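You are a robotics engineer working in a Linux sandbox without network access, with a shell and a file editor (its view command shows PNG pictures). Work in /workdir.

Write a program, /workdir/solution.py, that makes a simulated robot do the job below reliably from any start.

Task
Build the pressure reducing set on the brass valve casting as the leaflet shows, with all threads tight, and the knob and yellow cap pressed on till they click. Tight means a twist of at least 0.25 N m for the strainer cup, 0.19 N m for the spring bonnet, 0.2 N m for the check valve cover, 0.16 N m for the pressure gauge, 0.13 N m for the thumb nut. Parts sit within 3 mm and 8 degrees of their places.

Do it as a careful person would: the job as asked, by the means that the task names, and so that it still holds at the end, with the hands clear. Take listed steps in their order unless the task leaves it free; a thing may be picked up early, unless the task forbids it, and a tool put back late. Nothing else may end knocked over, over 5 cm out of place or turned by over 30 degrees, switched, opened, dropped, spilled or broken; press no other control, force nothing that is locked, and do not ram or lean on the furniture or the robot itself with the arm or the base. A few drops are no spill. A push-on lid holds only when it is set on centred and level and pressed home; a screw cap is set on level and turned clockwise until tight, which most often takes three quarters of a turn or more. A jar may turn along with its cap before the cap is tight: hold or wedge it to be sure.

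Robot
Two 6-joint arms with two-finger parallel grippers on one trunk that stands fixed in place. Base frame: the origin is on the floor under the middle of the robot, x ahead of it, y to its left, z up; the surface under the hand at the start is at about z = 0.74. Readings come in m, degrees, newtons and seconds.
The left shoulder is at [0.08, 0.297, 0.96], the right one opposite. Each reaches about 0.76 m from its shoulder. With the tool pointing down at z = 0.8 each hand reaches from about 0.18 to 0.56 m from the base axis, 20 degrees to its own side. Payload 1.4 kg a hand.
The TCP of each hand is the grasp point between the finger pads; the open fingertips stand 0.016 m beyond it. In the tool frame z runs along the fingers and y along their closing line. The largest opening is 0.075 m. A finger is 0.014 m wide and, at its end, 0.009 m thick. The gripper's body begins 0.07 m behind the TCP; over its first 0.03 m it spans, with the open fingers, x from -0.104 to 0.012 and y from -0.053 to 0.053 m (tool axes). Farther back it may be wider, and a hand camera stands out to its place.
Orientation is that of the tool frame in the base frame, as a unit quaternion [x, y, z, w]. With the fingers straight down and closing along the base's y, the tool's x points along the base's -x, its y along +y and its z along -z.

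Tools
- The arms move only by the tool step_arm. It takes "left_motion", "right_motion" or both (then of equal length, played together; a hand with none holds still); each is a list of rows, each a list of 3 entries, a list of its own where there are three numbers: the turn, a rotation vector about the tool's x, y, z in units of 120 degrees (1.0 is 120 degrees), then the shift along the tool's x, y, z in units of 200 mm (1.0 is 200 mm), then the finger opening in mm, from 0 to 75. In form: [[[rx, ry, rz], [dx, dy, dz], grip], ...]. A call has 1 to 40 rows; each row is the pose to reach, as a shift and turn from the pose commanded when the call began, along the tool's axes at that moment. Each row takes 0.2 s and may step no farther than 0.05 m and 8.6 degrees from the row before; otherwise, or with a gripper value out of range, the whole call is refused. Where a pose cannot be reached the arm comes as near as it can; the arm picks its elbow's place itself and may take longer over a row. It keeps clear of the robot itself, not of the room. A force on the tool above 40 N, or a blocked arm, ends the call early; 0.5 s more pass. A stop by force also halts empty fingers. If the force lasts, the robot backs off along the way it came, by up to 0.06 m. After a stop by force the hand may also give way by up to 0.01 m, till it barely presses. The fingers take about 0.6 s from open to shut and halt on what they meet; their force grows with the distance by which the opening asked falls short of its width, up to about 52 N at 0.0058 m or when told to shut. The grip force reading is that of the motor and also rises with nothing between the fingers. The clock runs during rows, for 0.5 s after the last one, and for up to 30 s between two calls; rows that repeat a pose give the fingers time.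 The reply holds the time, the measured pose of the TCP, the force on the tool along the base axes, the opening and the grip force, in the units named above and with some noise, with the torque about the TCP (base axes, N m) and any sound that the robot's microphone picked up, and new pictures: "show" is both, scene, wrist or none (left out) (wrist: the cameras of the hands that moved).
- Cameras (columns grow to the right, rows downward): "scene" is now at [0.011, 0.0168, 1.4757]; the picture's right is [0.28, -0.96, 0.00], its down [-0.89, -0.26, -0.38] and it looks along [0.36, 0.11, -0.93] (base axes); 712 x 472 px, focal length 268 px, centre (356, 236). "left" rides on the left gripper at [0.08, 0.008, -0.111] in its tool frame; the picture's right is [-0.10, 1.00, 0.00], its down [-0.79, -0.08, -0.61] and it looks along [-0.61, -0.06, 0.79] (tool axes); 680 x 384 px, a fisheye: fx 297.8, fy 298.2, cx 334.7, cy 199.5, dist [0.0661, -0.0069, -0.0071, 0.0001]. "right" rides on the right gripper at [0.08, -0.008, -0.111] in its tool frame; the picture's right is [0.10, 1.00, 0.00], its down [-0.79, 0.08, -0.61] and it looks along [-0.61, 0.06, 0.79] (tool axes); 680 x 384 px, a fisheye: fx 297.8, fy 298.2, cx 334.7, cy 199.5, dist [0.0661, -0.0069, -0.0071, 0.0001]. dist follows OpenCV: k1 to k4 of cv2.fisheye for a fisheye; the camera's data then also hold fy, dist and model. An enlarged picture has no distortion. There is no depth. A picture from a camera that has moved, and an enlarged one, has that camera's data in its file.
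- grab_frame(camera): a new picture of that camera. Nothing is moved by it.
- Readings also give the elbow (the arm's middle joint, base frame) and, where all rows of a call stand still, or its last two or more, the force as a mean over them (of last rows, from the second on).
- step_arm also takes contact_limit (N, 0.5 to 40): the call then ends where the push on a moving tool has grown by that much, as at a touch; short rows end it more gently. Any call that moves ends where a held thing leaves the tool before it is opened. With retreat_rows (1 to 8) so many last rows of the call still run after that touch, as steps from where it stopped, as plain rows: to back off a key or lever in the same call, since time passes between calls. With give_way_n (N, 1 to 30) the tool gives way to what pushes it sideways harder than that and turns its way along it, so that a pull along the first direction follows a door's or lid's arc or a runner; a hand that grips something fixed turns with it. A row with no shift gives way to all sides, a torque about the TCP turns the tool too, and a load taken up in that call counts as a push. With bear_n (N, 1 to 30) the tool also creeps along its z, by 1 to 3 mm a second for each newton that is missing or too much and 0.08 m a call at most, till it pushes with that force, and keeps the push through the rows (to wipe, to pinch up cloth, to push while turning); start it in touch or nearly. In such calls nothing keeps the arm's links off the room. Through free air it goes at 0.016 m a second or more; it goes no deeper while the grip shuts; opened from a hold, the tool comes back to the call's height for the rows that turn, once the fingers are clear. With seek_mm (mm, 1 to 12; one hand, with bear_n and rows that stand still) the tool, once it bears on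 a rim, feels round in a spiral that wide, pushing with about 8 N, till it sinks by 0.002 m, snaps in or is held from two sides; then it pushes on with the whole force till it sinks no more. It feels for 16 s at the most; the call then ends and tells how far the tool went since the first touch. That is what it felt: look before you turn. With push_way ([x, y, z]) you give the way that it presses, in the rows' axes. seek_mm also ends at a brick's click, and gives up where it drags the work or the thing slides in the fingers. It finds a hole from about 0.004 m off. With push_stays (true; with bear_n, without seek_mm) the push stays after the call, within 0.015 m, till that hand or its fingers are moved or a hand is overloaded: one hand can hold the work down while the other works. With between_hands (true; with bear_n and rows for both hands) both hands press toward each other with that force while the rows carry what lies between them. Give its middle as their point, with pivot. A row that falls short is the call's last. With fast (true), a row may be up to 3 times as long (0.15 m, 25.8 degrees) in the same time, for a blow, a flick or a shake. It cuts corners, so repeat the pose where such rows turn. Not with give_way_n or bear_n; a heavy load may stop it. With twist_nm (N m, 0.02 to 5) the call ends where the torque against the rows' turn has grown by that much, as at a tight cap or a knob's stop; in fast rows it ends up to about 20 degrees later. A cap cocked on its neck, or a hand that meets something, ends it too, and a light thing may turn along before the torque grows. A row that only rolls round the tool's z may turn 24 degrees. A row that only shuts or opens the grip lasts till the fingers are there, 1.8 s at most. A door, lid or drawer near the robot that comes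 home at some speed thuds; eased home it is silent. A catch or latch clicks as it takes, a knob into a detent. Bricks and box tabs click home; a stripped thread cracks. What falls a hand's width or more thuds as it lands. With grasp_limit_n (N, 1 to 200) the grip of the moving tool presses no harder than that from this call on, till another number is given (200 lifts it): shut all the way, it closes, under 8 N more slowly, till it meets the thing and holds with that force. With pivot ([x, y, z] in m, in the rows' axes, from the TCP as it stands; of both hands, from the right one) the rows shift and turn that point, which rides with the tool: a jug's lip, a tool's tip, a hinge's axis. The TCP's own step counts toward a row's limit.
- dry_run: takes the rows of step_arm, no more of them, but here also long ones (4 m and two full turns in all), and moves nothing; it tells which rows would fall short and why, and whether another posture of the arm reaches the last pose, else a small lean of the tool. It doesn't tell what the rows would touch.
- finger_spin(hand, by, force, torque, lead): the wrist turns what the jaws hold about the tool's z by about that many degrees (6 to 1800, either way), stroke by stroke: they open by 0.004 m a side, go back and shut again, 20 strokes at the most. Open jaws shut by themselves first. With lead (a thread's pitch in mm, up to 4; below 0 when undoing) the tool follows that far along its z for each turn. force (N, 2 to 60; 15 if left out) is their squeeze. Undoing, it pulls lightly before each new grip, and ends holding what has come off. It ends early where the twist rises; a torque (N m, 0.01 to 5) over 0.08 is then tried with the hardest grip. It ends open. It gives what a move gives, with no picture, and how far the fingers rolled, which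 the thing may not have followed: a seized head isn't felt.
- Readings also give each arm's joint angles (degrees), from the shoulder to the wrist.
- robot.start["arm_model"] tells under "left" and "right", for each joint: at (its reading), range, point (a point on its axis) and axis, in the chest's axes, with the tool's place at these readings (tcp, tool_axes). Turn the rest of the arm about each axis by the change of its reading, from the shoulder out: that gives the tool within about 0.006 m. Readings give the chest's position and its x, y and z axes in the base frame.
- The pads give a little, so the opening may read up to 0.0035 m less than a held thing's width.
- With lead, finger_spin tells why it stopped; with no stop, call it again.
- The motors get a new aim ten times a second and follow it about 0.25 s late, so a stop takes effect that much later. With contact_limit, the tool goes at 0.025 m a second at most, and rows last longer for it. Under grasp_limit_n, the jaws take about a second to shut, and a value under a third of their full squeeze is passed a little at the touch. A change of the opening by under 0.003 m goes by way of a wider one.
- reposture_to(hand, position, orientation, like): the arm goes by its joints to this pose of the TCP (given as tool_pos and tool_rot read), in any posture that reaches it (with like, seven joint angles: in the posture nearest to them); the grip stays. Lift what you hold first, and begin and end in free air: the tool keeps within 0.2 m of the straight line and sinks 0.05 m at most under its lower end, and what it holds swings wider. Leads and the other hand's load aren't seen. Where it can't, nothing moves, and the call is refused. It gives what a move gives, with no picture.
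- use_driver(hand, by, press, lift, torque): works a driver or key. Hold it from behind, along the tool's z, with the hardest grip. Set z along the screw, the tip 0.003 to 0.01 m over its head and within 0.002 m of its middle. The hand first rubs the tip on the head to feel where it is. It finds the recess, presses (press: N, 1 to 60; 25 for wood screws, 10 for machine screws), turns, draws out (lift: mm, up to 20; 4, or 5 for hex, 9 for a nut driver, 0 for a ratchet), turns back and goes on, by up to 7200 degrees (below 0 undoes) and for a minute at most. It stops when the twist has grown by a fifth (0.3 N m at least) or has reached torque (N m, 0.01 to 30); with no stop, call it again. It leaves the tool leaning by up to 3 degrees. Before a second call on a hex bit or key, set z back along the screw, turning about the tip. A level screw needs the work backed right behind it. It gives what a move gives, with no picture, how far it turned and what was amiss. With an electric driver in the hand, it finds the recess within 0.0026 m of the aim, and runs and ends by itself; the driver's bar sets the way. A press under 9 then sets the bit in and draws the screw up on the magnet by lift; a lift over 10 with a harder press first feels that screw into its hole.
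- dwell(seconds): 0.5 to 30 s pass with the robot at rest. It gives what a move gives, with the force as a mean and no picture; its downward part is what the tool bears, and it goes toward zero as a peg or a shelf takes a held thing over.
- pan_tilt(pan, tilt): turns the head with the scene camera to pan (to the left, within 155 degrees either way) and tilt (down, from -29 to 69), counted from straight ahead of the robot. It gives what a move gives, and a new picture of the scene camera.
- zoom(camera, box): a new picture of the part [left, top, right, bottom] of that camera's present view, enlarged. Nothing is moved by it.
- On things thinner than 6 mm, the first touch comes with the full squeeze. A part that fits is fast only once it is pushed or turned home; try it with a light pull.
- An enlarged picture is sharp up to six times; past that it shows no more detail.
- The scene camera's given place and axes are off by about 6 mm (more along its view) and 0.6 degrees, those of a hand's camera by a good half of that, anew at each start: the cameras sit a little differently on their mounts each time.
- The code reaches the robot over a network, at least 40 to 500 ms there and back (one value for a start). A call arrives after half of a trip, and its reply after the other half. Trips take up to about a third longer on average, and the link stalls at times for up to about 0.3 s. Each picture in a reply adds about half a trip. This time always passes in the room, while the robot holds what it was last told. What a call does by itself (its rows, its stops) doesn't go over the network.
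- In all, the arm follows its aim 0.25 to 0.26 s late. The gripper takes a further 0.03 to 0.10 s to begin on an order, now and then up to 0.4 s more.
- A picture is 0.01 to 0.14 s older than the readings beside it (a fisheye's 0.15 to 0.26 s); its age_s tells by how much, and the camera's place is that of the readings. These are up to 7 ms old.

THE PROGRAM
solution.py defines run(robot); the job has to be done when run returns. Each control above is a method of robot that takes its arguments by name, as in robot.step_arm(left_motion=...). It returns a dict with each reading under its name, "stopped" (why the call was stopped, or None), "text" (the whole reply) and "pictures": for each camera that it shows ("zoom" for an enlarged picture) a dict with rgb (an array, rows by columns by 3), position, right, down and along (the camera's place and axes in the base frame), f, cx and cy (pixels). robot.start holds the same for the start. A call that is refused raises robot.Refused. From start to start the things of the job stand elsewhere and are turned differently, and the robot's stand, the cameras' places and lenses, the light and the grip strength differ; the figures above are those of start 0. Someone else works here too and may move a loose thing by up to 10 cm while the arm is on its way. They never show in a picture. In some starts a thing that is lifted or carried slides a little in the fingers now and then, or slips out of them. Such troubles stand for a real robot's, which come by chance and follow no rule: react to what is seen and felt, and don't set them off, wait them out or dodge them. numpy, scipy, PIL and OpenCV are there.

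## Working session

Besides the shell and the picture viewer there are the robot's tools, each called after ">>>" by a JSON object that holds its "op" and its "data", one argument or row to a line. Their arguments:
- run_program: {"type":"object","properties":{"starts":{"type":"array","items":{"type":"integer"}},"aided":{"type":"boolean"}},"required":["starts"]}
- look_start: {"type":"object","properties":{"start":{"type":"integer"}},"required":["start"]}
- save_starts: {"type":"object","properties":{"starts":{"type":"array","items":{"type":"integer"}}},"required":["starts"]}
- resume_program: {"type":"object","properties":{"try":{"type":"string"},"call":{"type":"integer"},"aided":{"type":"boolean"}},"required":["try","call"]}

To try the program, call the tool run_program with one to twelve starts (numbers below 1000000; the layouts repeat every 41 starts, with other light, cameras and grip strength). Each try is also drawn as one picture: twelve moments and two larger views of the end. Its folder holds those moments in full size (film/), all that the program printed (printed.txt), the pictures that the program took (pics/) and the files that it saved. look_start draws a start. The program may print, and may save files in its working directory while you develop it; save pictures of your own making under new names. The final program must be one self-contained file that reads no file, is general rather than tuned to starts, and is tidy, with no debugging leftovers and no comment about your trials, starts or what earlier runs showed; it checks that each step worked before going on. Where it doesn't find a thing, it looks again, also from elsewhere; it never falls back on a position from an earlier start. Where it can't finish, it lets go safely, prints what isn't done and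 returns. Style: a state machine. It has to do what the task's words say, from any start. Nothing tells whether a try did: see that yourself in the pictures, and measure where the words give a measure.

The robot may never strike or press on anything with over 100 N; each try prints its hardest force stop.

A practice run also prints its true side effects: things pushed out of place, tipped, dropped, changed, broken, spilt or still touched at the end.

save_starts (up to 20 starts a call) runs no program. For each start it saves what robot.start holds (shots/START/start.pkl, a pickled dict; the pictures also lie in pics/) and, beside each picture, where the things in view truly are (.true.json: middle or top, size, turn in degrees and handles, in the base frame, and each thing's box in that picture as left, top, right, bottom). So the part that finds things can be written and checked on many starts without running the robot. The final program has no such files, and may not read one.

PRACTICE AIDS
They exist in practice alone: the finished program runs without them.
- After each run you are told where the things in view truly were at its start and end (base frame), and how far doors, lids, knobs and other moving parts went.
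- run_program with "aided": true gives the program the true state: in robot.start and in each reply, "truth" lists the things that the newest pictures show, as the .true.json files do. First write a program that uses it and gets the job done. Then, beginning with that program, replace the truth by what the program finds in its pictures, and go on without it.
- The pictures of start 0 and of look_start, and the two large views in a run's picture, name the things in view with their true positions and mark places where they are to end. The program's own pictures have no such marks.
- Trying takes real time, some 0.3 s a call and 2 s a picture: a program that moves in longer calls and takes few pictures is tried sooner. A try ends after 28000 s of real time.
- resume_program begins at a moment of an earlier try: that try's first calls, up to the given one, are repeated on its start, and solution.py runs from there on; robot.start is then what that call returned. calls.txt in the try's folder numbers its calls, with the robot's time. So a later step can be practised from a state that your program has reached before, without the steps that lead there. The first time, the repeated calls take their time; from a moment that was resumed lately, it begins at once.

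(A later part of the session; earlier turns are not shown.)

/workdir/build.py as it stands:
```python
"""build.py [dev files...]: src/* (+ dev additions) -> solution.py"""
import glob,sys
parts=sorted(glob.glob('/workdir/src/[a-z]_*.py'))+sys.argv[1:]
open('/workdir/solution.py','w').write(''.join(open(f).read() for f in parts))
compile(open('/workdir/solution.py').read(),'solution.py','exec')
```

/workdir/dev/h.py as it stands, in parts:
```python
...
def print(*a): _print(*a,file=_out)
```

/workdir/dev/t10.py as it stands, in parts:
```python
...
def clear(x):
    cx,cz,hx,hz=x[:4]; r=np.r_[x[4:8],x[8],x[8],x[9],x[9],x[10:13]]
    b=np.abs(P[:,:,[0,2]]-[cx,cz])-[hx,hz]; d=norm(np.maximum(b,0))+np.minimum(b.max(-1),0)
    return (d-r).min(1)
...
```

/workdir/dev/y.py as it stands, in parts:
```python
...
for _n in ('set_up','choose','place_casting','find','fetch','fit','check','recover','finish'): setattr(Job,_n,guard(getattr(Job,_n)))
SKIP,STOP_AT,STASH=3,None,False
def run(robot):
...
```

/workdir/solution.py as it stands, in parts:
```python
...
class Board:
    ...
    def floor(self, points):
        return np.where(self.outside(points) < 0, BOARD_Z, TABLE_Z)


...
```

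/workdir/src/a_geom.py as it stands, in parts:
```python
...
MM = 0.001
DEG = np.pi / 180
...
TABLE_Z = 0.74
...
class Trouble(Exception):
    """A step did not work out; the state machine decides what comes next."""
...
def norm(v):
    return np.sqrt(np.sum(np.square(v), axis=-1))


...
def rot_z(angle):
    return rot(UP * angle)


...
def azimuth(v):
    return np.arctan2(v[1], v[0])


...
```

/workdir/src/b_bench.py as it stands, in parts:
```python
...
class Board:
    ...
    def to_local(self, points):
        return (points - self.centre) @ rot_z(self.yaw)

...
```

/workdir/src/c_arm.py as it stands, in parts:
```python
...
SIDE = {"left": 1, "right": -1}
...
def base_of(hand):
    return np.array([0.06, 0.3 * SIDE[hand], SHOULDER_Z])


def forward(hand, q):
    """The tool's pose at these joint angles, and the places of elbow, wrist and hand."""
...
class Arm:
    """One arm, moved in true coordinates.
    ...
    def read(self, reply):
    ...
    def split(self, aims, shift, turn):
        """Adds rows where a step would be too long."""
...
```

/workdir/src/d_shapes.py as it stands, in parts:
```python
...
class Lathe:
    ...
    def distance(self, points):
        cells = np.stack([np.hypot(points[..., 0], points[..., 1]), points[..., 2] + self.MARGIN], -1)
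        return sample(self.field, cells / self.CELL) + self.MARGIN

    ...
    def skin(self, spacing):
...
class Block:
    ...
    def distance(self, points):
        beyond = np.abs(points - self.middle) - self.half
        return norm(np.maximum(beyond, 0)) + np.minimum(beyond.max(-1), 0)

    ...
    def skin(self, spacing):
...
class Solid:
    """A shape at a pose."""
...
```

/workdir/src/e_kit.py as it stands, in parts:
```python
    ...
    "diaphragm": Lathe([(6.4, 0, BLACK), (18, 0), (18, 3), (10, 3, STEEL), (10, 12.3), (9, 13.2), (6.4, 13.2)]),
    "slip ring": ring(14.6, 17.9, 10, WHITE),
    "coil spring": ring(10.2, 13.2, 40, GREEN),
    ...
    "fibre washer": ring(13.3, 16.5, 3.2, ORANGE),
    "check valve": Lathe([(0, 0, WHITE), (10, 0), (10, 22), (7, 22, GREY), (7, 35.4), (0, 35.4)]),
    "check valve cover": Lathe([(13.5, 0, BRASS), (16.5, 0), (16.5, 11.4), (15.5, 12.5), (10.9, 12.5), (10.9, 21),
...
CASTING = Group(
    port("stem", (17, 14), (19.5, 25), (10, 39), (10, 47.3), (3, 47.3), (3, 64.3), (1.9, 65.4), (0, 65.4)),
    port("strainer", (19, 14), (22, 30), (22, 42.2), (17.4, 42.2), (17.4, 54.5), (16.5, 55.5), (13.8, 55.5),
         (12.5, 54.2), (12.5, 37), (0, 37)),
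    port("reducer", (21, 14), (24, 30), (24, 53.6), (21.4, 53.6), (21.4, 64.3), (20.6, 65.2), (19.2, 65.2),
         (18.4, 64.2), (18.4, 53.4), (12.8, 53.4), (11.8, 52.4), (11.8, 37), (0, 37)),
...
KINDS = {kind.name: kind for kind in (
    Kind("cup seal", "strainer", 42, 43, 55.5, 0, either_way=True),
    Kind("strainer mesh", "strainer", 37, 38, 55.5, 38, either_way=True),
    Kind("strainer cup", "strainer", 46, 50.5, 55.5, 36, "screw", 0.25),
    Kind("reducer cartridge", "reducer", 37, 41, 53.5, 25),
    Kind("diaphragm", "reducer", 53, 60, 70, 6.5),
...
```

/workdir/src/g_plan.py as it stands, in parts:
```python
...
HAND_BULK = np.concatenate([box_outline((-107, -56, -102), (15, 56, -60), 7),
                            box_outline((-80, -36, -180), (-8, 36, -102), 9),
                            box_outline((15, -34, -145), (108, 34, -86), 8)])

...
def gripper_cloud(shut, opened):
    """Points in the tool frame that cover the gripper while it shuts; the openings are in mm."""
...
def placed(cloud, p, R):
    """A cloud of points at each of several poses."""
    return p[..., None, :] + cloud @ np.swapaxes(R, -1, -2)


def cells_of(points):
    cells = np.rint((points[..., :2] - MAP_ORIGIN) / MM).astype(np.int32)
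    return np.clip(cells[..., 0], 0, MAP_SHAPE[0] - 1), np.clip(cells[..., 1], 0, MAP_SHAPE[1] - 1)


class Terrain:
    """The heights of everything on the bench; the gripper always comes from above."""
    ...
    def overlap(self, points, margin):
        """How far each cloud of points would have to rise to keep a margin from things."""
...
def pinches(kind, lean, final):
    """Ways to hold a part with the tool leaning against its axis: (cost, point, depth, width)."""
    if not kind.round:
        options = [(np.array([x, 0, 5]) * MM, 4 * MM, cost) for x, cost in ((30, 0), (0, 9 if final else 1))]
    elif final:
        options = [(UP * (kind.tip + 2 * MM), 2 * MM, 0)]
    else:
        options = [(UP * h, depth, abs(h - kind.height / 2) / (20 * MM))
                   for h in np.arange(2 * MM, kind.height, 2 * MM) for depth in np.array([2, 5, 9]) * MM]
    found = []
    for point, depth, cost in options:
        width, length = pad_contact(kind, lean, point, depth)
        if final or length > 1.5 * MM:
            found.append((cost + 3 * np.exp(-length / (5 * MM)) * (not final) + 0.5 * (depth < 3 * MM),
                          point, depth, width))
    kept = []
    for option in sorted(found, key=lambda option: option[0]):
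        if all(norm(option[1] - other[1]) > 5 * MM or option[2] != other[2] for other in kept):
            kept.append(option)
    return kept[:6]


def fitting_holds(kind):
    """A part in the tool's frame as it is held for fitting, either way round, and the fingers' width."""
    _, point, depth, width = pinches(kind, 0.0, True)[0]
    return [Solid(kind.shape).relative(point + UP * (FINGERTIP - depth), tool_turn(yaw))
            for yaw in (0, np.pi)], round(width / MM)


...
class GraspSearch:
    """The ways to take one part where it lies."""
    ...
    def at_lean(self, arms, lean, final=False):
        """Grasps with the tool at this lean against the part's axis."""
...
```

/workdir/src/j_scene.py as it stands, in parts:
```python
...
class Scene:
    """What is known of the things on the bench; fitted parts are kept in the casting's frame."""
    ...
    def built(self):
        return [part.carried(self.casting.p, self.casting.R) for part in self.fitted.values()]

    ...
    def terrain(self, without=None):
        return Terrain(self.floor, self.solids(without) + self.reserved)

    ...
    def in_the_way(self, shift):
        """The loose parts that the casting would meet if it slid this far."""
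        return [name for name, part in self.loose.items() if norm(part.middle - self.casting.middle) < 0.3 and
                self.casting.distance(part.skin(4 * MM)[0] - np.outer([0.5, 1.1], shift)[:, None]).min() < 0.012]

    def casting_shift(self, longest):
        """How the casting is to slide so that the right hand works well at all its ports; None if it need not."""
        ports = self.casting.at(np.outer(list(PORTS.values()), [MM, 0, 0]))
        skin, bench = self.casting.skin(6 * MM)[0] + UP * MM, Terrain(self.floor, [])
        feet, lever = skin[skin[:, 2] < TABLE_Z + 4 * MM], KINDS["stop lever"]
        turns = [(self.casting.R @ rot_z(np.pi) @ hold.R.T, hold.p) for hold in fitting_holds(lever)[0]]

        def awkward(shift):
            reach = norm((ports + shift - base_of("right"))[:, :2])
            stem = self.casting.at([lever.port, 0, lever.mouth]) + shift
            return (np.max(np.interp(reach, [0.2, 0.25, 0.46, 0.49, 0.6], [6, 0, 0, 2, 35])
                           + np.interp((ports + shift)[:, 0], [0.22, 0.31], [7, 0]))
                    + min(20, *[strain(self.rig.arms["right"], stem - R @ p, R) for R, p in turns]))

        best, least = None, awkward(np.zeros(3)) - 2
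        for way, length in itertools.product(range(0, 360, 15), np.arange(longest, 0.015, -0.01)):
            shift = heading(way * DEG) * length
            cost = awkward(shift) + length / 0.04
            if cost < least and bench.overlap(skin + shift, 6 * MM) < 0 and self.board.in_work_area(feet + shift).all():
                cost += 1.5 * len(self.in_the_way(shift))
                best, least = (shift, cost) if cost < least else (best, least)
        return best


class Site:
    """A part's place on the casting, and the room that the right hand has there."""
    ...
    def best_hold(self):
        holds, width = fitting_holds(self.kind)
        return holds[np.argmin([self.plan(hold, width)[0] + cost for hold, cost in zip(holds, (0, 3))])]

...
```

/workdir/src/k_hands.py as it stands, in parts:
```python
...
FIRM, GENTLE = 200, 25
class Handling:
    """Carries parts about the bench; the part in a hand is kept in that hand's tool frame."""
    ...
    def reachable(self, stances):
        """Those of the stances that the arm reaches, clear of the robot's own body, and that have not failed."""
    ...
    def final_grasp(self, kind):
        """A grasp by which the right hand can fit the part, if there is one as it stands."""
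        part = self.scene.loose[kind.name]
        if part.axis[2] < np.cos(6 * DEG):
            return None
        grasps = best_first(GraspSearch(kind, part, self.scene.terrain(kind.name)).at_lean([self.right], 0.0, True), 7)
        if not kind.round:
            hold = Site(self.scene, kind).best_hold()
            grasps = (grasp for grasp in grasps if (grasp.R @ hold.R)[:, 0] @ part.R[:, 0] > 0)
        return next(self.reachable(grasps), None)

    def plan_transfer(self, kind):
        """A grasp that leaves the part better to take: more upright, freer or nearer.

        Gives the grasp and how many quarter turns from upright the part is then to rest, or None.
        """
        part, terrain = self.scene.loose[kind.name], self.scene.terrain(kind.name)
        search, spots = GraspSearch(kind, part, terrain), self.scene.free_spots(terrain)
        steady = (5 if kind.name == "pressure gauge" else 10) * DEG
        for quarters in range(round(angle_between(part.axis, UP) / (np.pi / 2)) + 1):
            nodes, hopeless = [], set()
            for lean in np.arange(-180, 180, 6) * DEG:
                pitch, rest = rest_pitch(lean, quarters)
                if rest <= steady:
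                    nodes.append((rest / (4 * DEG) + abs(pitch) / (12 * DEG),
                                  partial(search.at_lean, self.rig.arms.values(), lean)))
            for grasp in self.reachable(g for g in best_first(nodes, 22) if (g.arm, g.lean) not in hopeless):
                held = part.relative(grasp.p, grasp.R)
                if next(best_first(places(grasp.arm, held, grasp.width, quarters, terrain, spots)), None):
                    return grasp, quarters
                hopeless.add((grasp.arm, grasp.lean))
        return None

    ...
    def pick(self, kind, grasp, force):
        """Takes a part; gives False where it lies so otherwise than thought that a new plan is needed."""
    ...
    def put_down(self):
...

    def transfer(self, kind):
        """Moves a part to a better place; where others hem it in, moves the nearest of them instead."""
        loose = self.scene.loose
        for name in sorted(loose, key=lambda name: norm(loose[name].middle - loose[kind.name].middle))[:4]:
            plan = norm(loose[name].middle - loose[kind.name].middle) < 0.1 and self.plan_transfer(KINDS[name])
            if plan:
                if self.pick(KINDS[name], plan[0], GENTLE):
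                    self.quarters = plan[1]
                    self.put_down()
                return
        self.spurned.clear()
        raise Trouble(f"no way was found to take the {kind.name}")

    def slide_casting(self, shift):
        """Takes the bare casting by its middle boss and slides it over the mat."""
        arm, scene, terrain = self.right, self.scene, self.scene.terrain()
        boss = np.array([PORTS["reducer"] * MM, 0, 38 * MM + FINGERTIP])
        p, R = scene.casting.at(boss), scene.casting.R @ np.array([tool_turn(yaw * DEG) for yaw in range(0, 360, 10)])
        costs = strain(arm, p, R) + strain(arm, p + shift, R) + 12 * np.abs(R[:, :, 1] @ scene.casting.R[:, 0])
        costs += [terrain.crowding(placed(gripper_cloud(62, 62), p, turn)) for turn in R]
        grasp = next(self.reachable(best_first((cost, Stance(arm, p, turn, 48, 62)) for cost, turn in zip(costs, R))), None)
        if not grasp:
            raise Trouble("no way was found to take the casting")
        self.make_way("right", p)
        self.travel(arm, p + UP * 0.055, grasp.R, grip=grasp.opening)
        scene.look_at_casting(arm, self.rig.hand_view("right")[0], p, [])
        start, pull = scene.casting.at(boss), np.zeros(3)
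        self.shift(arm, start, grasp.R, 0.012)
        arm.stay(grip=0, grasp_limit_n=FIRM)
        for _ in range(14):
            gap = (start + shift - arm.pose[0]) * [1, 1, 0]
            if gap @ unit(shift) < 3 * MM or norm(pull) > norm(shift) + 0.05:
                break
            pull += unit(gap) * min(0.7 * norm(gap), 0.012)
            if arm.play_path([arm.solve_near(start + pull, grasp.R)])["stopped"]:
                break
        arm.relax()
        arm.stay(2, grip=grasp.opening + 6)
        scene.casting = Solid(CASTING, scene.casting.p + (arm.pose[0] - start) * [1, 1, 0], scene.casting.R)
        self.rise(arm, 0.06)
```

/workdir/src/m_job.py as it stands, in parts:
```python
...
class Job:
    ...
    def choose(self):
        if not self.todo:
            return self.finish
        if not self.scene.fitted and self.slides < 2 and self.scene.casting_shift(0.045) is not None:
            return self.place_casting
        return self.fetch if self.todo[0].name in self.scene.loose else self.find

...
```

```bash
cd /workdir; python3 - <<'E'
f='src/j_scene.py'; s=open(f).read()
s=s.replace("def casting_shift(self, longest):","def casting_shift(self):")
s=s.replace("skin[skin[:, 2] < TABLE_Z + 4 * MM]","skin[skin[:, 2] < TABLE_Z + 2 * MM]")
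s=s.replace("np.arange(longest, 0.015, -0.01)","np.arange(0.025, 0.1, 0.01)")
open(f,'w').write(s)
f='src/m_job.py'; s=open(f).read()
s=s.replace("casting_shift(0.045)","casting_shift()")
open(f,'w').write(s)

f='src/k_hands.py'; s=open(f).read()
old=s[s.index("    def transfer(self, kind):"):s.index("    def slide_casting")]
new='''    def transfer(self, kind):
        """Moves a part to a better place; where others hem it in, moves one of them instead."""
        scene, part = self.scene, self.scene.loose[kind.name]
        plans = itertools.chain([kind], self.hemming(kind))
        for moved in plans:
            plan = self.plan_transfer(moved, scene.terrain(moved.name))
            if plan:
                if self.pick(moved, plan[0], GENTLE):
                    self.quarters = plan[1]
                    self.put_down()
                return
        self.spurned.clear()
        raise Trouble(f"no way was found to take the {kind.name}")

'''
new='''    def hemming(self, kind):
        """The loose parts that stand where the gripper would take this one if it lay alone."""
        scene = self.scene
        others = {name: part for name, part in scene.loose.items() if name != kind.name}
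        plan = self.plan_transfer(kind, Terrain(scene.floor, [scene.casting, *scene.built()]))
        if plan:
            cloud = placed(gripper_cloud(plan[0].width, plan[0].opening), plan[0].p, plan[0].R)
            for name in sorted(others, key=lambda name: others[name].distance(cloud).min()):
                if Terrain(np.float32(0), [others[name]]).overlap(cloud, 6 * MM) > 0:
                    yield KINDS[name]

    def transfer(self, kind):
        """Moves a part to a better place; where others hem it in, moves one of them instead."""
        for moved in itertools.chain([kind], self.hemming(kind)):
            plan = self.plan_transfer(moved, self.scene.terrain(moved.name))
            if plan:
                if self.pick(moved, plan[0], GENTLE):
                    self.quarters = plan[1]
                    self.put_down()
                return
        self.spurned.clear()
        raise Trouble(f"no way was found to take the {kind.name}")

'''
s=s.replace(old,new)
s=s.replace('''    def plan_transfer(self, kind):''','''    def plan_transfer(self, kind, terrain):''')
s=s.replace('''        part, terrain = self.scene.loose[kind.name], self.scene.terrain(kind.name)
        search, spots''','''        part = self.scene.loose[kind.name]
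        search, spots''')
open(f,'w').write(s)
E
cat > dev/s4.py <<'E'
exec(open("/workdir/dev/s3.py").read().split("\nif __name__")[0])
def blocked(self,Q): return np.array([placed(HAND_BULK,*forward(self.hand,q)[:2])[:,0].min()<0.115 for q in Q])
Arm.blocked=blocked
for n in map(int,sys.argv[1:]):
    rig,S=scene(n); t=time.time(); sh=S.casting_shift()
    print(n,'shift',sh is not None and (sh*1000,S.in_the_way(sh)),f'{time.time()-t:.1f}')
    if sh is not None: S.casting=Solid(CASTING,S.casting.p+sh,S.casting.R)
    H=Handling(rig,S); L=[]
    for name,k in KINDS.items():
        if name not in S.loose: continue
        t=time.time(); g=H.final_grasp(k); p=None if g else H.plan_transfer(k,S.terrain(name))
        if not(g or p): L.append(str([(o.name,bool(H.plan_transfer(o,S.terrain(o.name)))) for o in H.hemming(k)]))
        site=Site(S,k); c=site.plan(site.best_hold(),fitting_holds(k)[1])
        L.append(name.split()[-1][:4]+':'+('F' if g else f'{p[0].arm.hand[0]}{p[1]}({p[0].cost:.0f})' if p else 'NONE')+(f'/{c[0]:.0f}' if c[0]>5 else '')+(f'[{(c[3]-c[2])/DEG:.0f}]' if k.fix=='screw' else '')+(f' T{time.time()-t:.0f}' if time.time()-t>3 else ''))
        del S.loose[name]; S.fitted[name]=Solid(k.shape,[k.port,0,k.seat],rot_z(np.pi))
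    print('    ',*L,flush=True)
E
(python3 dev/s4.py 0 1 2 3 4 5 6 7 8 9 > tmp/a.txt 2>&1 & python3 dev/s4.py 10 11 12 13 14 15 16 17 18 19 > tmp/b.txt 2>&1; wait); cat tmp/a.txt tmp/b.txt
```

```text
0 shift False 0.4
     seal:l0(2) mesh:l0(1) cup:l0(0)[240] cart:l0(2) diap:l0(1) ring:r0(4) spri:l0(0) plat:F bonn:r1(2)[240] knob:l0(4) wash:l0(2) valv:F cove:l0(1)[70] cap:F gaug:l0(1)[175] leve:l0(4) nut:l0(1)[175]
1 shift False 0.1
     seal:l0(2) mesh:l0(1) cup:l0(2)[240] cart:l0(1) diap:l0(1) ring:l0(1) spri:l0(0) plat:F bonn:l0(1)[240] knob:l0(1) wash:l0(2) valv:l0(1) cove:F[105] cap:l0(2) gaug:F[105] leve:l0(2) nut:r0(4)[130]
2 shift False 0.1
     seal:l0(2) mesh:l0(0) cup:l0(1)[245] cart:l0(1) diap:F ring:F spri:F plat:l0(4) T13 bonn:F[245] knob:F wash:F valv:F cove:F[100] cap:F gaug:F[240] leve:F nut:F[155]
3 shift (array([55.,  0.,  0.]), []) 0.2
     seal:l0(2) mesh:l0(0) cup:l0(1)[245] cart:l0(2) diap:l0(1) ring:l0(2) spri:F plat:l0(3) bonn:l0(0)[240] knob:F wash:F [] valv:NONE T4 cove:l0(1)[80] cap:r0(6) T7 gaug:F[185] leve:l0(4) nut:F[165]
4 shift False 0.1
     seal:l0(2) mesh:l0(1) cup:l0(1)[240] cart:l0(4) diap:l0(1) ring:F spri:l0(0) plat:l0(1) bonn:l1(2)[240] knob:l0(1) wash:l0(2) valv:l0(1) cove:F[85] cap:F gaug:F[180] leve:l0(2) nut:l0(3)[165]
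5 shift (array([-72.44, -19.41,   0.  ]), []) 0.2
     seal:l0(2) mesh:l0(3) cup:l0(2)[245] cart:l0(6) diap:l0(1) ring:r0(8) spri:l0(5) plat:l0(8) bonn:l0(1)[240] knob:l0(1) wash:l0(2) valv:l1(3) cove:l0(2)/5[65] cap:l0(1) gaug:F[230] leve:l0(4) nut:l0(5)[175]
6 shift False 0.1
     seal:l0(2) mesh:l0(1) cup:l0(1)[240] cart:l0(2) diap:l0(1) ring:F spri:l0(0) plat:l0(4) bonn:l0(0)[240] knob:F wash:l0(2) valv:l0(2) cove:l0(2)[85] cap:l0(1) gaug:F[235] leve:l0(4) nut:F[155]
7 shift False 0.1
     seal:l0(2) mesh:l0(1) cup:l0(4)[240] cart:l0(1) diap:l0(1) ring:r0(8) spri:F plat:F bonn:l0(1)[240] knob:F wash:l0(2) valv:r0(4) cove:F[100] cap:l1(5) gaug:F[75] leve:l0(4) nut:l0(2)[140]
8 shift False 0.2
     seal:l0(2) mesh:l0(3) cup:l0(1)[240] cart:l0(6) diap:l0(1) ring:r0(4) spri:F plat:l0(4) bonn:l0(1)[240] knob:r1(7) wash:l0(2) valv:F cove:r0(5)[75] cap:F gaug:F[180] leve:l0(4) nut:F[170]
9 shift False 0.2
     seal:l0(2) mesh:l0(1) cup:l0(1)[240] cart:F diap:l0(1) ring:l0(4) spri:l0(0) plat:F bonn:l0(0)[240] knob:r0(3) wash:F valv:F cove:l1(4)[100] cap:F gaug:l0(3)[200] leve:l0(2) nut:F[140]
10 shift False 0.4
     seal:l0(2) mesh:l0(1) cup:l1(3)[245] cart:l0(1) diap:l0(1) ring:l0(2) spri:F plat:F bonn:l0(0)[245] knob:F wash:F valv:F cove:l0(4)[95] T5 cap:F gaug:F[190] leve:l0(4) nut:l0(1)[160]
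11 shift False 0.2
     seal:l0(2) mesh:l0(0) cup:l0(1)[245] cart:F diap:l0(1) ring:F spri:F plat:l0(1) bonn:l0(0)[245] knob:F wash:F valv:F cove:l0(3)[85] T4 cap:F gaug:l0(1)[190] leve:l0(2)
12 shift False 0.2
     seal:l0(2) mesh:l0(1) cup:r1(1)[245] cart:l0(1) diap:l0(1) ring:F spri:l0(1) plat:l0(2) bonn:l0(0)[250] knob:F wash:F valv:F cove:l0(2)[95] cap:F gaug:F[200] leve:l0(4) nut:F[160]
13 shift (array([-62.79, -16.82,   0.  ]), []) 0.5
     seal:l0(2) mesh:l0(1) cup:l1(4)[240] cart:l1(1) diap:l0(1) ring:l0(6) spri:l0(0) plat:F bonn:l0(1)[240] knob:F wash:l0(2) valv:l0(1) cove:l0(1)[105] cap:l0(1) gaug:F[215] leve:l0(4) nut:F[130]
14 shift False 0.1
     seal:l0(2) mesh:l0(3) cup:l0(4)[245] cart:l0(1) diap:l0(1) ring:F spri:F plat:F bonn:l0(1)[245] knob:l0(1) wash:F valv:l0(1) cove:r1(2)[95] cap:l0(9) gaug:F[190] leve:l0(4) nut:r0(5)[150] T5
15 shift (array([-75.,   0.,   0.]), []) 0.3
     seal:l0(2) mesh:l0(3) cup:l0(0)[240] cart:l1(1) diap:l0(1) [] ring:NONE spri:l0(1) plat:F bonn:r0(6)[240] knob:l0(3) wash:l0(2) valv:F cove:l0(1)[105] cap:l0(1) gaug:F[210] leve:l0(4)/7 nut:l0(2)[130]
16 shift False 0.1
     seal:l0(2) mesh:l0(1) cup:l0(0)[245] cart:l0(1) diap:l0(1) ring:l0(2) spri:F plat:F bonn:l0(0)[245] knob:F wash:F valv:F cove:F[105] cap:l0(1) gaug:r2(1)[210] leve:l0(4) nut:l0(1)[140]
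17 shift False 0.1
     seal:l0(2) mesh:l0(1) cup:l0(4)[245] cart:l0(1) diap:l0(1) ring:l0(3) spri:F plat:l0(2) bonn:l0(0)[245] knob:l0(2) wash:l0(2) valv:l0(1) cove:l0(1)[105] cap:l0(4) gaug:F[210] leve:l0(4) nut:F[140]
18 shift False 0.1
     seal:l0(2) mesh:l0(1) cup:l0(1)[240] cart:F diap:l0(1) ring:l0(5) spri:l0(1) plat:F bonn:r0(2)[240] knob:l0(2) wash:l0(2) valv:l0(1) cove:F[70] cap:l0(4) T3 gaug:l0(3)[240] leve:l0(2) nut:F[165]
19 shift (array([-65.,   0.,   0.]), []) 0.4
     seal:l0(2) mesh:l0(3) cup:l0(1)[245] cart:l0(6) diap:l0(1) ring:F spri:l0(4) plat:r0(4) bonn:l0(6)[240] knob:F wash:F valv:F cove:F[105] cap:l0(5) gaug:F[240] leve:l0(4)/6 nut:F[70]
```

```bash
cd /workdir; cat > dev/s5.py <<'E'
exec(open("/workdir/dev/s4.py").read().split("\nfor n in")[0])
for n,name in ((15,'slip ring'),(3,'check valve')):
    rig,S=scene(n); sh=S.casting_shift(); S.casting=Solid(CASTING,S.casting.p+sh,S.casting.R); H=Handling(rig,S); k=KINDS[name]
    for m in list(KINDS)[:list(KINDS).index(name)]: del S.loose[m]
    p=S.loose[name]; print(p.middle,p.axis,S.board.centre,S.board.yaw/DEG,S.leaflet.p,azimuth(S.leaflet.R[:,0])/DEG,{h:norm((p.middle-base_of(h))[:2]) for h in SIDE},{m:(o.middle-p.middle)*1000 for m,o in S.loose.items() if norm(o.middle-p.middle)<.15},[(o.middle-p.middle)*1000 for o in S.pegs if norm(o.middle-p.middle)<.15])
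    for T in (Terrain(S.floor,[]),Terrain(S.floor,[S.casting]),Terrain(S.floor,[S.casting,*S.pegs])):
        pl=H.plan_transfer(k,T); print(pl and (pl[0].arm.hand,pl[0].lean/DEG,pl[0].cost,pl[0].p,azimuth(pl[0].R[:,0])/DEG,pl[1]))
        if pl:
            cloud = placed(gripper_cloud(pl[0].width, pl[0].opening), pl[0].p, pl[0].R)
            print({m:round(1000*Terrain(np.float32(0),[o]).overlap(cloud,6*MM)) for m,o in S.loose.items()})
E
python3 dev/s5.py
```

```text
[0.68 0.3  0.74] [0. 0. 1.] [0.51 0.17 0.75] -0.5139638339801773 [ 0.67 -0.1   0.74] 0.0 {'left': np.float64(0.6245925077341873), 'right': np.float64(0.8650034278118527)} {'coil spring': array([-140.96,  -28.08,   28.  ]), 'slip ring': array([0., 0., 0.]), 'thumb nut': array([-118.91,   76.9 ,    1.9 ])} [array([-76.77,  12.02,  14.  ])]
None
None
None
[0.18 0.3  0.75] [-1.  -0.1 -0. ] [0.35 0.24 0.75] 0.9791875432149317 [0.51 0.   0.74] 0.0 {'left': np.float64(0.11874887733882393), 'right': np.float64(0.6110441267301506)} {'stop lever': array([ 69.68, -21.86,  15.75]), 'check valve': array([0., 0., 0.])} [array([133.21,   5.92,   9.  ]), array([ 70.08, -45.16,   9.  ]), array([69.3 ,  0.34,  9.  ])]
None
None
None
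```

```bash
cd /workdir; cat > dev/s5.py <<'E'
exec(open("/workdir/dev/s4.py").read().split("\nfor n in")[0])
for n,name in ((15,'slip ring'),):
    rig,S=scene(n); H=Handling(rig,S); k=KINDS[name]; p=S.loose[name]; T=Terrain(S.floor,[]); G=GraspSearch(k,p,T); arm=rig.arms['left']
    print(p.p*1000,S.floor[cells_of(p.p)],S.board.to_local(p.p))
    for lean in np.arange(-60,42,6)*DEG:
        N=sorted(G.at_lean([arm],lean),key=lambda x:x[0]); O=[(c+c2,st) for c,f in N for c2,st in f()]
        print(round(lean/DEG),[(round(c,1),round(pt[2]*1000),round(d*1000),round(w*1000)) for c,pt,d,w in pinches(k,lean,False)],len(N),N and round(N[0][0],1),len(O),O and round(min(o[0] for o in O),1),len(list(H.reachable([o[1] for o in O]))))
E
python3 dev/s5.py | sed 's/np.float64//g'
```

```text
[684.59 298.43 740.  ] 0.74 [ 0.18  0.13 -0.01]
-60 [((0.5), 4, 5, 36), ((0.5), 4, 9, 36), ((1.0), 4, 2, 36)] 0 [] 0 [] 0
-54 [((0.5), 4, 5, 36), ((0.5), 4, 9, 36), ((1.0), 4, 2, 36)] 0 [] 0 [] 0
-48 [((0.5), 4, 5, 36), ((0.5), 4, 9, 36), ((1.0), 4, 2, 36)] 42 2.1 0 [] 0
-42 [((0.5), 4, 5, 36), ((0.5), 4, 9, 36), ((1.1), 4, 2, 36)] 38 2.0 0 [] 0
-36 [((0.5), 4, 5, 36), ((0.5), 4, 9, 36), ((1.1), 4, 2, 36)] 27 2.1 0 [] 0
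-30 [((0.5), 4, 5, 36), ((0.5), 4, 9, 36), ((1.1), 4, 2, 36)] 0 [] 0 [] 0
-24 [((0.5), 4, 5, 36), ((0.5), 4, 9, 36), ((1.1), 4, 2, 36)] 0 [] 0 [] 0
-18 [((0.5), 4, 5, 36), ((0.5), 4, 9, 36), ((1.1), 2, 2, 36), ((2.0), 8, 2, 36)] 0 [] 0 [] 0
-12 [((0.5), 4, 5, 36), ((0.5), 4, 9, 36), ((1.1), 2, 2, 36), ((2.0), 8, 2, 36)] 0 [] 0 [] 0
-6 [((0.5), 4, 5, 36), ((0.5), 4, 9, 36), ((1.1), 2, 2, 36), ((2.0), 8, 2, 36)] 0 [] 0 [] 0
0 [((0.5), 4, 5, 36), ((0.5), 4, 9, 36), ((1.1), 2, 2, 36), ((2.0), 8, 2, 36)] 0 [] 0 [] 0
6 [((0.5), 4, 5, 36), ((0.5), 4, 9, 36), ((1.1), 2, 2, 36), ((2.0), 8, 2, 36)] 0 [] 0 [] 0
12 [((0.5), 4, 5, 36), ((0.5), 4, 9, 36), ((1.1), 2, 2, 36), ((2.1), 8, 2, 36)] 0 [] 0 [] 0
18 [((0.5), 4, 5, 36), ((0.5), 4, 9, 36), ((1.1), 2, 2, 36), ((1.9), 8, 2, 36)] 0 [] 0 [] 0
24 [((0.5), 4, 5, 36), ((0.5), 4, 9, 36), ((1.1), 2, 2, 36), ((1.9), 8, 2, 36)] 0 [] 0 [] 0
30 [((0.5), 4, 5, 36), ((0.5), 4, 9, 36), ((1.1), 2, 2, 36), ((1.9), 8, 2, 36)] 0 [] 0 [] 0
36 [((0.5), 4, 5, 36), ((0.5), 4, 9, 36), ((1.1), 4, 2, 36)] 0 [] 0 [] 0
```

```bash
cd /workdir; ls runs/ | tail -12; ls runs/023_*/ | head -30; ls runs/023_*/film | head -30
```

```text
022_start124
022_start42
022_start83
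023_start1
023_start124
023_start165
023_start42
023_start83
024_start1
024_start124
024_start42
024_start83
runs/023_start1/:
00_pick_strainer_cup.json
00_pick_strainer_cup.png
01_pick_strainer_cup.json
01_pick_strainer_cup.png
02_held_strainer_cup.json
02_held_strainer_cup.png
03_port_strainer_cup.json
03_port_strainer_cup.png
04_done_strainer_cup.json
04_done_strainer_cup.png
CALLS.pkl
LOG.pkl
OUT.txt
calls.txt
film
film.png
pics
printed.txt
solution.py

runs/023_start124/:
00_pick_stop_lever.json
00_pick_stop_lever.png
01_pick_stop_lever.json
01_pick_stop_lever.png
02_held_stop_lever.json
02_held_stop_lever.png
03_port_stop_lever.json
03_port_stop_lever.png
runs/023_start1/film:
00_0s.png
01_13s.png
02_32s.png
03_63s.png
04_79s.png
05_95s.png
06_108s.png
07_129s.png
08_152s.png
09_202s.png
10_248s.png
11_287s.png

runs/023_start124/film:
00_0s.png
01_20s.png
02_46s.png
03_69s.png
04_95s.png
05_120s.png
06_166s.png
07_227s.png
08_295s.png
09_356s.png
10_439s.png
11_536s.png

runs/023_start165/film:
00_0s.png
```

View /workdir/runs/023_start124/film.png

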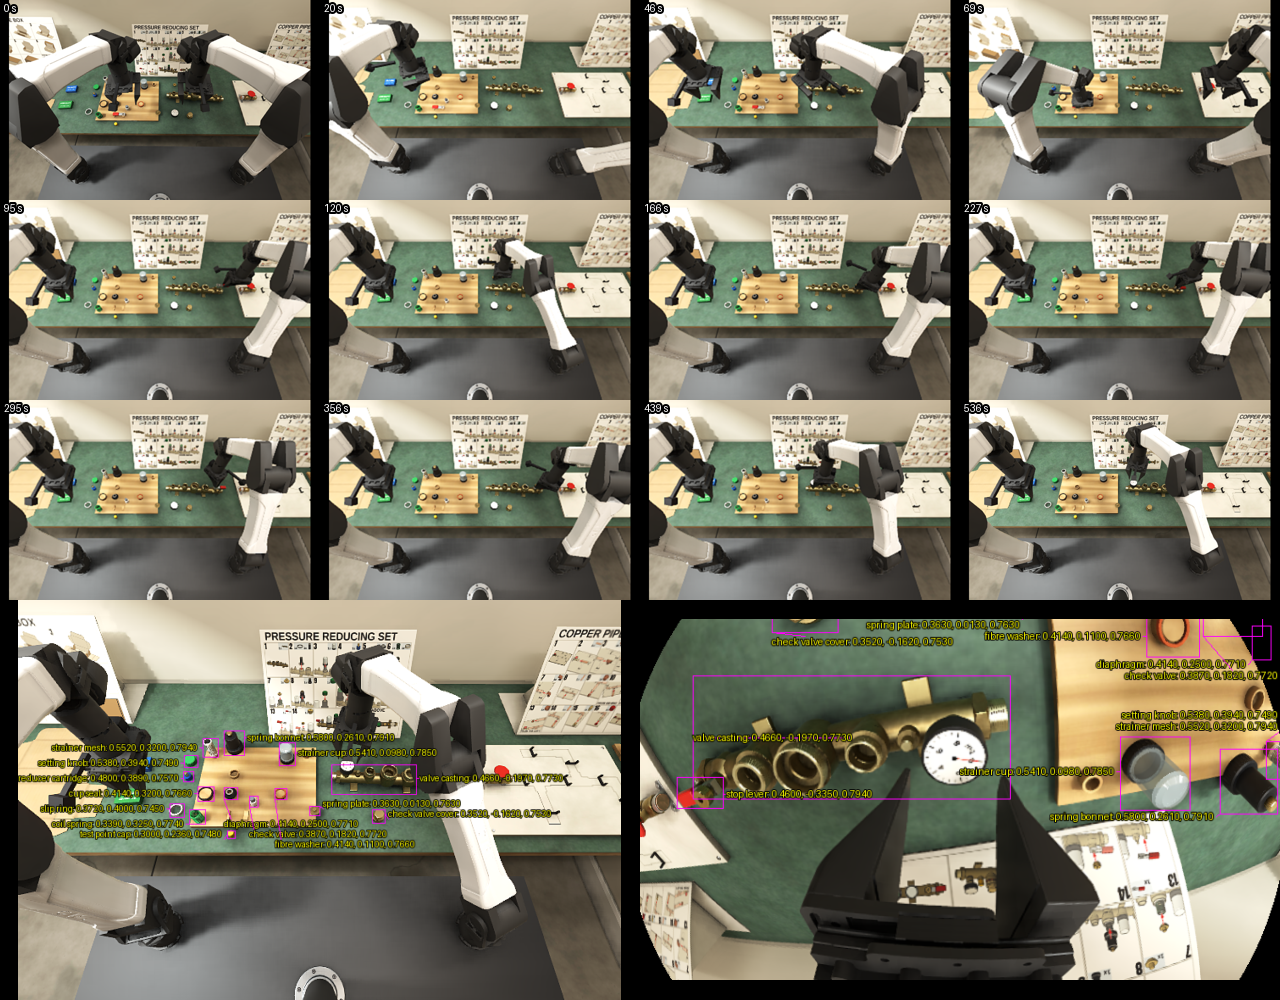

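```bash
cd /workdir; rm -f tmp/m.png; python3 - <<'E'
import cv2,numpy as np
d='runs/023_start124/film/'
a=cv2.imread(d+'10_439s.png'); print(a.shape); H,W=a.shape[:2]; k=W/302
def c(f,x,y,r=45):
    a=cv2.imread(d+f); x=int(x*k); y=int(y*k); r=int(r*k); a=a[max(y-r,0):y+r,max(x-r,0):x+r]; return cv2.resize((255*(a/255.)**.6).astype(np.uint8),(450,450),interpolation=cv2.INTER_CUBIC)
cv2.imwrite('tmp/m.png',np.vstack([np.hstack([c('10_439s.png',170,65),c('10_439s.png',45,85),c('01_20s.png',70,70)]),np.hstack([c('02_46s.png',165,70),c('09_356s.png',220,70),c('05_120s.png',170,60)])]))
E
```

```text
(400, 640, 3)
```

View /workdir/tmp/m.png

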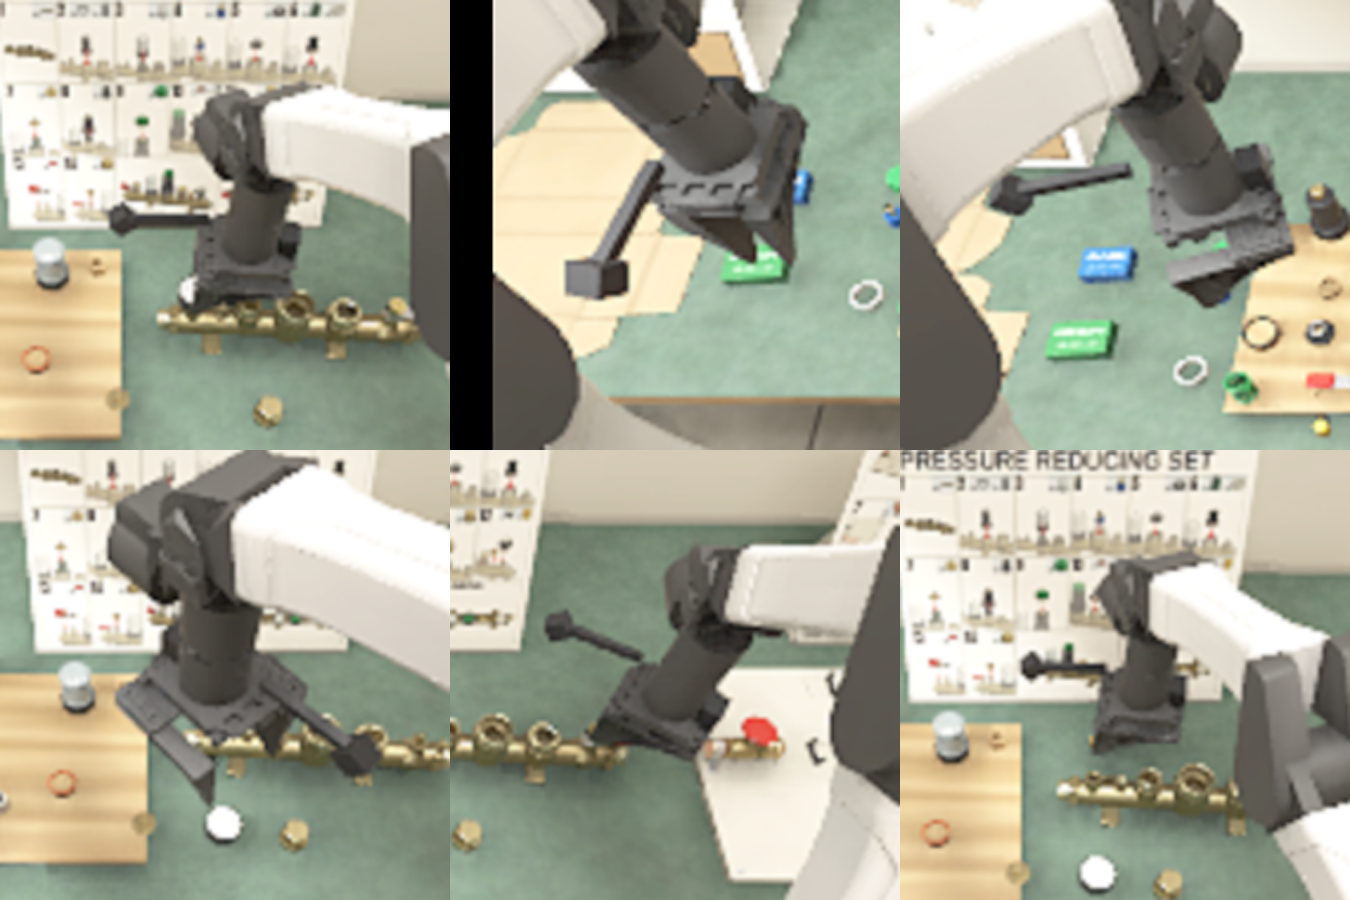

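```bash
cd /workdir; sed -i 's/box_outline((15, -34, -145), (108, 34, -86), 8)/box_outline((15, -26, -140), (100, 26, -103), 8)/' src/g_plan.py; python3 dev/s4.py 15 3 2 | sed 's/np.float64//g'
```

```text
15 shift (array([-75.,   0.,   0.]), []) 0.9
     seal:l0(2) mesh:l0(3) cup:l0(0)[240] cart:l1(1) diap:l0(1) [] ring:NONE spri:l0(1) plat:F bonn:r0(6)[240] knob:l0(3) wash:l0(2) valv:F cove:l0(1)[105] cap:l0(1) gaug:F[210] leve:l0(4)/7 nut:l0(2)[130]
3 shift (array([55.,  0.,  0.]), []) 0.1
     seal:l0(2) mesh:l0(0) cup:l0(1)[245] cart:l0(2) diap:l0(1) ring:l0(2) spri:F plat:l0(3) bonn:l0(0)[240] knob:F wash:F [('stop lever', True)] valv:NONE T3 cove:l0(1)[80] cap:r0(6) T6 gaug:F[185] leve:l0(4) nut:F[165]
2 shift False 0.1
     seal:l0(2) mesh:l0(0) cup:l0(1)[245] cart:l0(1) diap:F ring:F spri:F plat:l0(4) T9 bonn:F[245] knob:F wash:F valv:F cove:F[100] cap:F gaug:F[240] leve:F nut:F[155]
```

```bash
cd /workdir; cat > dev/s5.py <<'E'
exec(open("/workdir/dev/s4.py").read().split("\nfor n in")[0])
for n,name in ((15,'slip ring'),):
    rig,S=scene(n); H=Handling(rig,S); k=KINDS[name]; p=S.loose[name]; T=Terrain(S.floor,[]); G=GraspSearch(k,p,T); arm=rig.arms['left']
    for lean in np.array([-48,-42,-36])*DEG:
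        for c,f in sorted(G.at_lean([arm],lean),key=lambda x:x[0])[:14:3]:
            _,pp,R,w,_=f.args; C=gripper_cloud(w,w+8); P=placed(C,pp,R); T.overlap(P,1.5*MM); o=T.levels[1.5*MM][cells_of(P)]-P[:,2]
            print(round(lean/DEG),round(c,1),pp*1000,round(azimuth(R[:,0])/DEG),o.max()*1000,C[o.argmax()]*1000,P[o.argmax()]*1000)
E
python3 dev/s5.py | sed 's/np.float64//g'
```

```text
-48 2.1 [676.04 298.43 751.7 ] 180 4.6043071714720885 [ 100.    -21.67 -107.62] [529.15 276.76 749.4 ]
-48 2.1 [676.12 297.31 751.7 ] -172 4.6043071714720885 [ 100.    -21.67 -107.62] [533.31 256.66 749.4 ]
-48 2.2 [676.34 300.64 751.7 ] 165 4.6043071714720885 [ 100.    -21.67 -107.62] [528.84 317.73 749.4 ]
-48 2.2 [679.21 296.99 749.02] -165 7.280829596907568 [ 100.    -21.67 -107.62] [542.93 238.04 746.72]
-48 2.2 [679.44 300.56 749.02] 158 7.280829596907568 [ 100.    -21.67 -107.62] [535.44 336.76 746.72]
-42 2.0 [676.9  298.43 752.55] 180 3.462865059739695 [  5.6 -18.   16.5] [683.77 280.43 736.54]
-42 2.0 [676.96 297.43 752.55] -172 3.462865059739695 [  5.6 -18.   16.5] [686.13 280.48 736.54]
-42 2.1 [677.16 300.42 752.55] 165 3.462865059739695 [  5.6 -18.   16.5] [679.14 281.25 736.54]
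-42 2.1 [679.74 297.13 749.57] -165 6.435444361649223 [  5.6 -18.   16.5] [691.05 281.53 733.56]
-42 2.2 [679.95 300.35 749.57] 158 6.435444361649223 [  5.6 -18.   16.5] [679.42 281.09 733.56]
-36 2.1 [677.83 298.43 753.3 ] 180 3.3366919214558033 [  5.6 -18.   16.5] [683.   280.43 736.66]
-36 2.2 [680.18 298.43 750.07] 180 6.57275989895556 [  5.6 -18.   16.5] [685.35 280.43 733.43]
-36 2.3 [678.06 300.18 753.3 ] 165 3.3366919214558033 [  5.6 -18.   16.5] [678.39 281.46 736.66]
-36 2.4 [680.33 297.29 750.07] -165 6.57275989895556 [  5.6 -18.   16.5] [689.98 281.24 733.43]
-36 2.7 [676.07 298.43 755.73] 180 0.9096409383309023 [  5.6 -18.   16.5] [681.24 280.43 739.09]
```

```bash
cd /workdir; python3 - <<'E'
f='src/g_plan.py'; s=open(f).read()
s=s.replace("if all(norm(option[1] - other[1]) > 5 * MM or option[2] != other[2] for other in kept):","if all(norm(option[1] - other[1]) > min(5 * MM, kind.height / 3) or option[2] != other[2] for other in kept):")
s=s.replace("return kept[:6]","return kept[:7]")
open(f,'w').write(s)
E
python3 dev/s4.py 15 | sed 's/np.float64//g'
cat >> dev/y.py <<'E'
E
python3 - <<'E'
f='/workdir/dev/y.py'; s=open(f).read()
s=s.replace("SKIP,STOP_AT,STASH=3,None,False","""import fcntl,ctypes
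_sv=Scene.survey
def survey(self,*a):
    with open('/workdir/tmp/lock','w') as L:
        fcntl.flock(L,fcntl.LOCK_EX)
        try: return _sv(self,*a)
        finally: ctypes.CDLL('libc.so.6').malloc_trim(0)
Scene.survey=survey
SKIP,STOP_AT,STASH=3,None,False""")
open(f,'w').write(s)
E
echo "STOP_AT='reducer cartridge'" > dev/z.py; python3 build.py dev/h.py dev/y.py dev/z.py
```

```text
15 shift (array([-75.,   0.,   0.]), []) 0.8
     seal:l0(2) mesh:l0(3) cup:l0(0)[240] cart:l1(1) diap:l0(1) ring:l0(6) spri:l0(1) plat:F bonn:r0(6)[240] knob:l0(3) wash:l0(2) valv:F cove:l0(1)[105] cap:l0(1) gaug:F[210] leve:l0(4)/7 nut:l0(2)[130]
```

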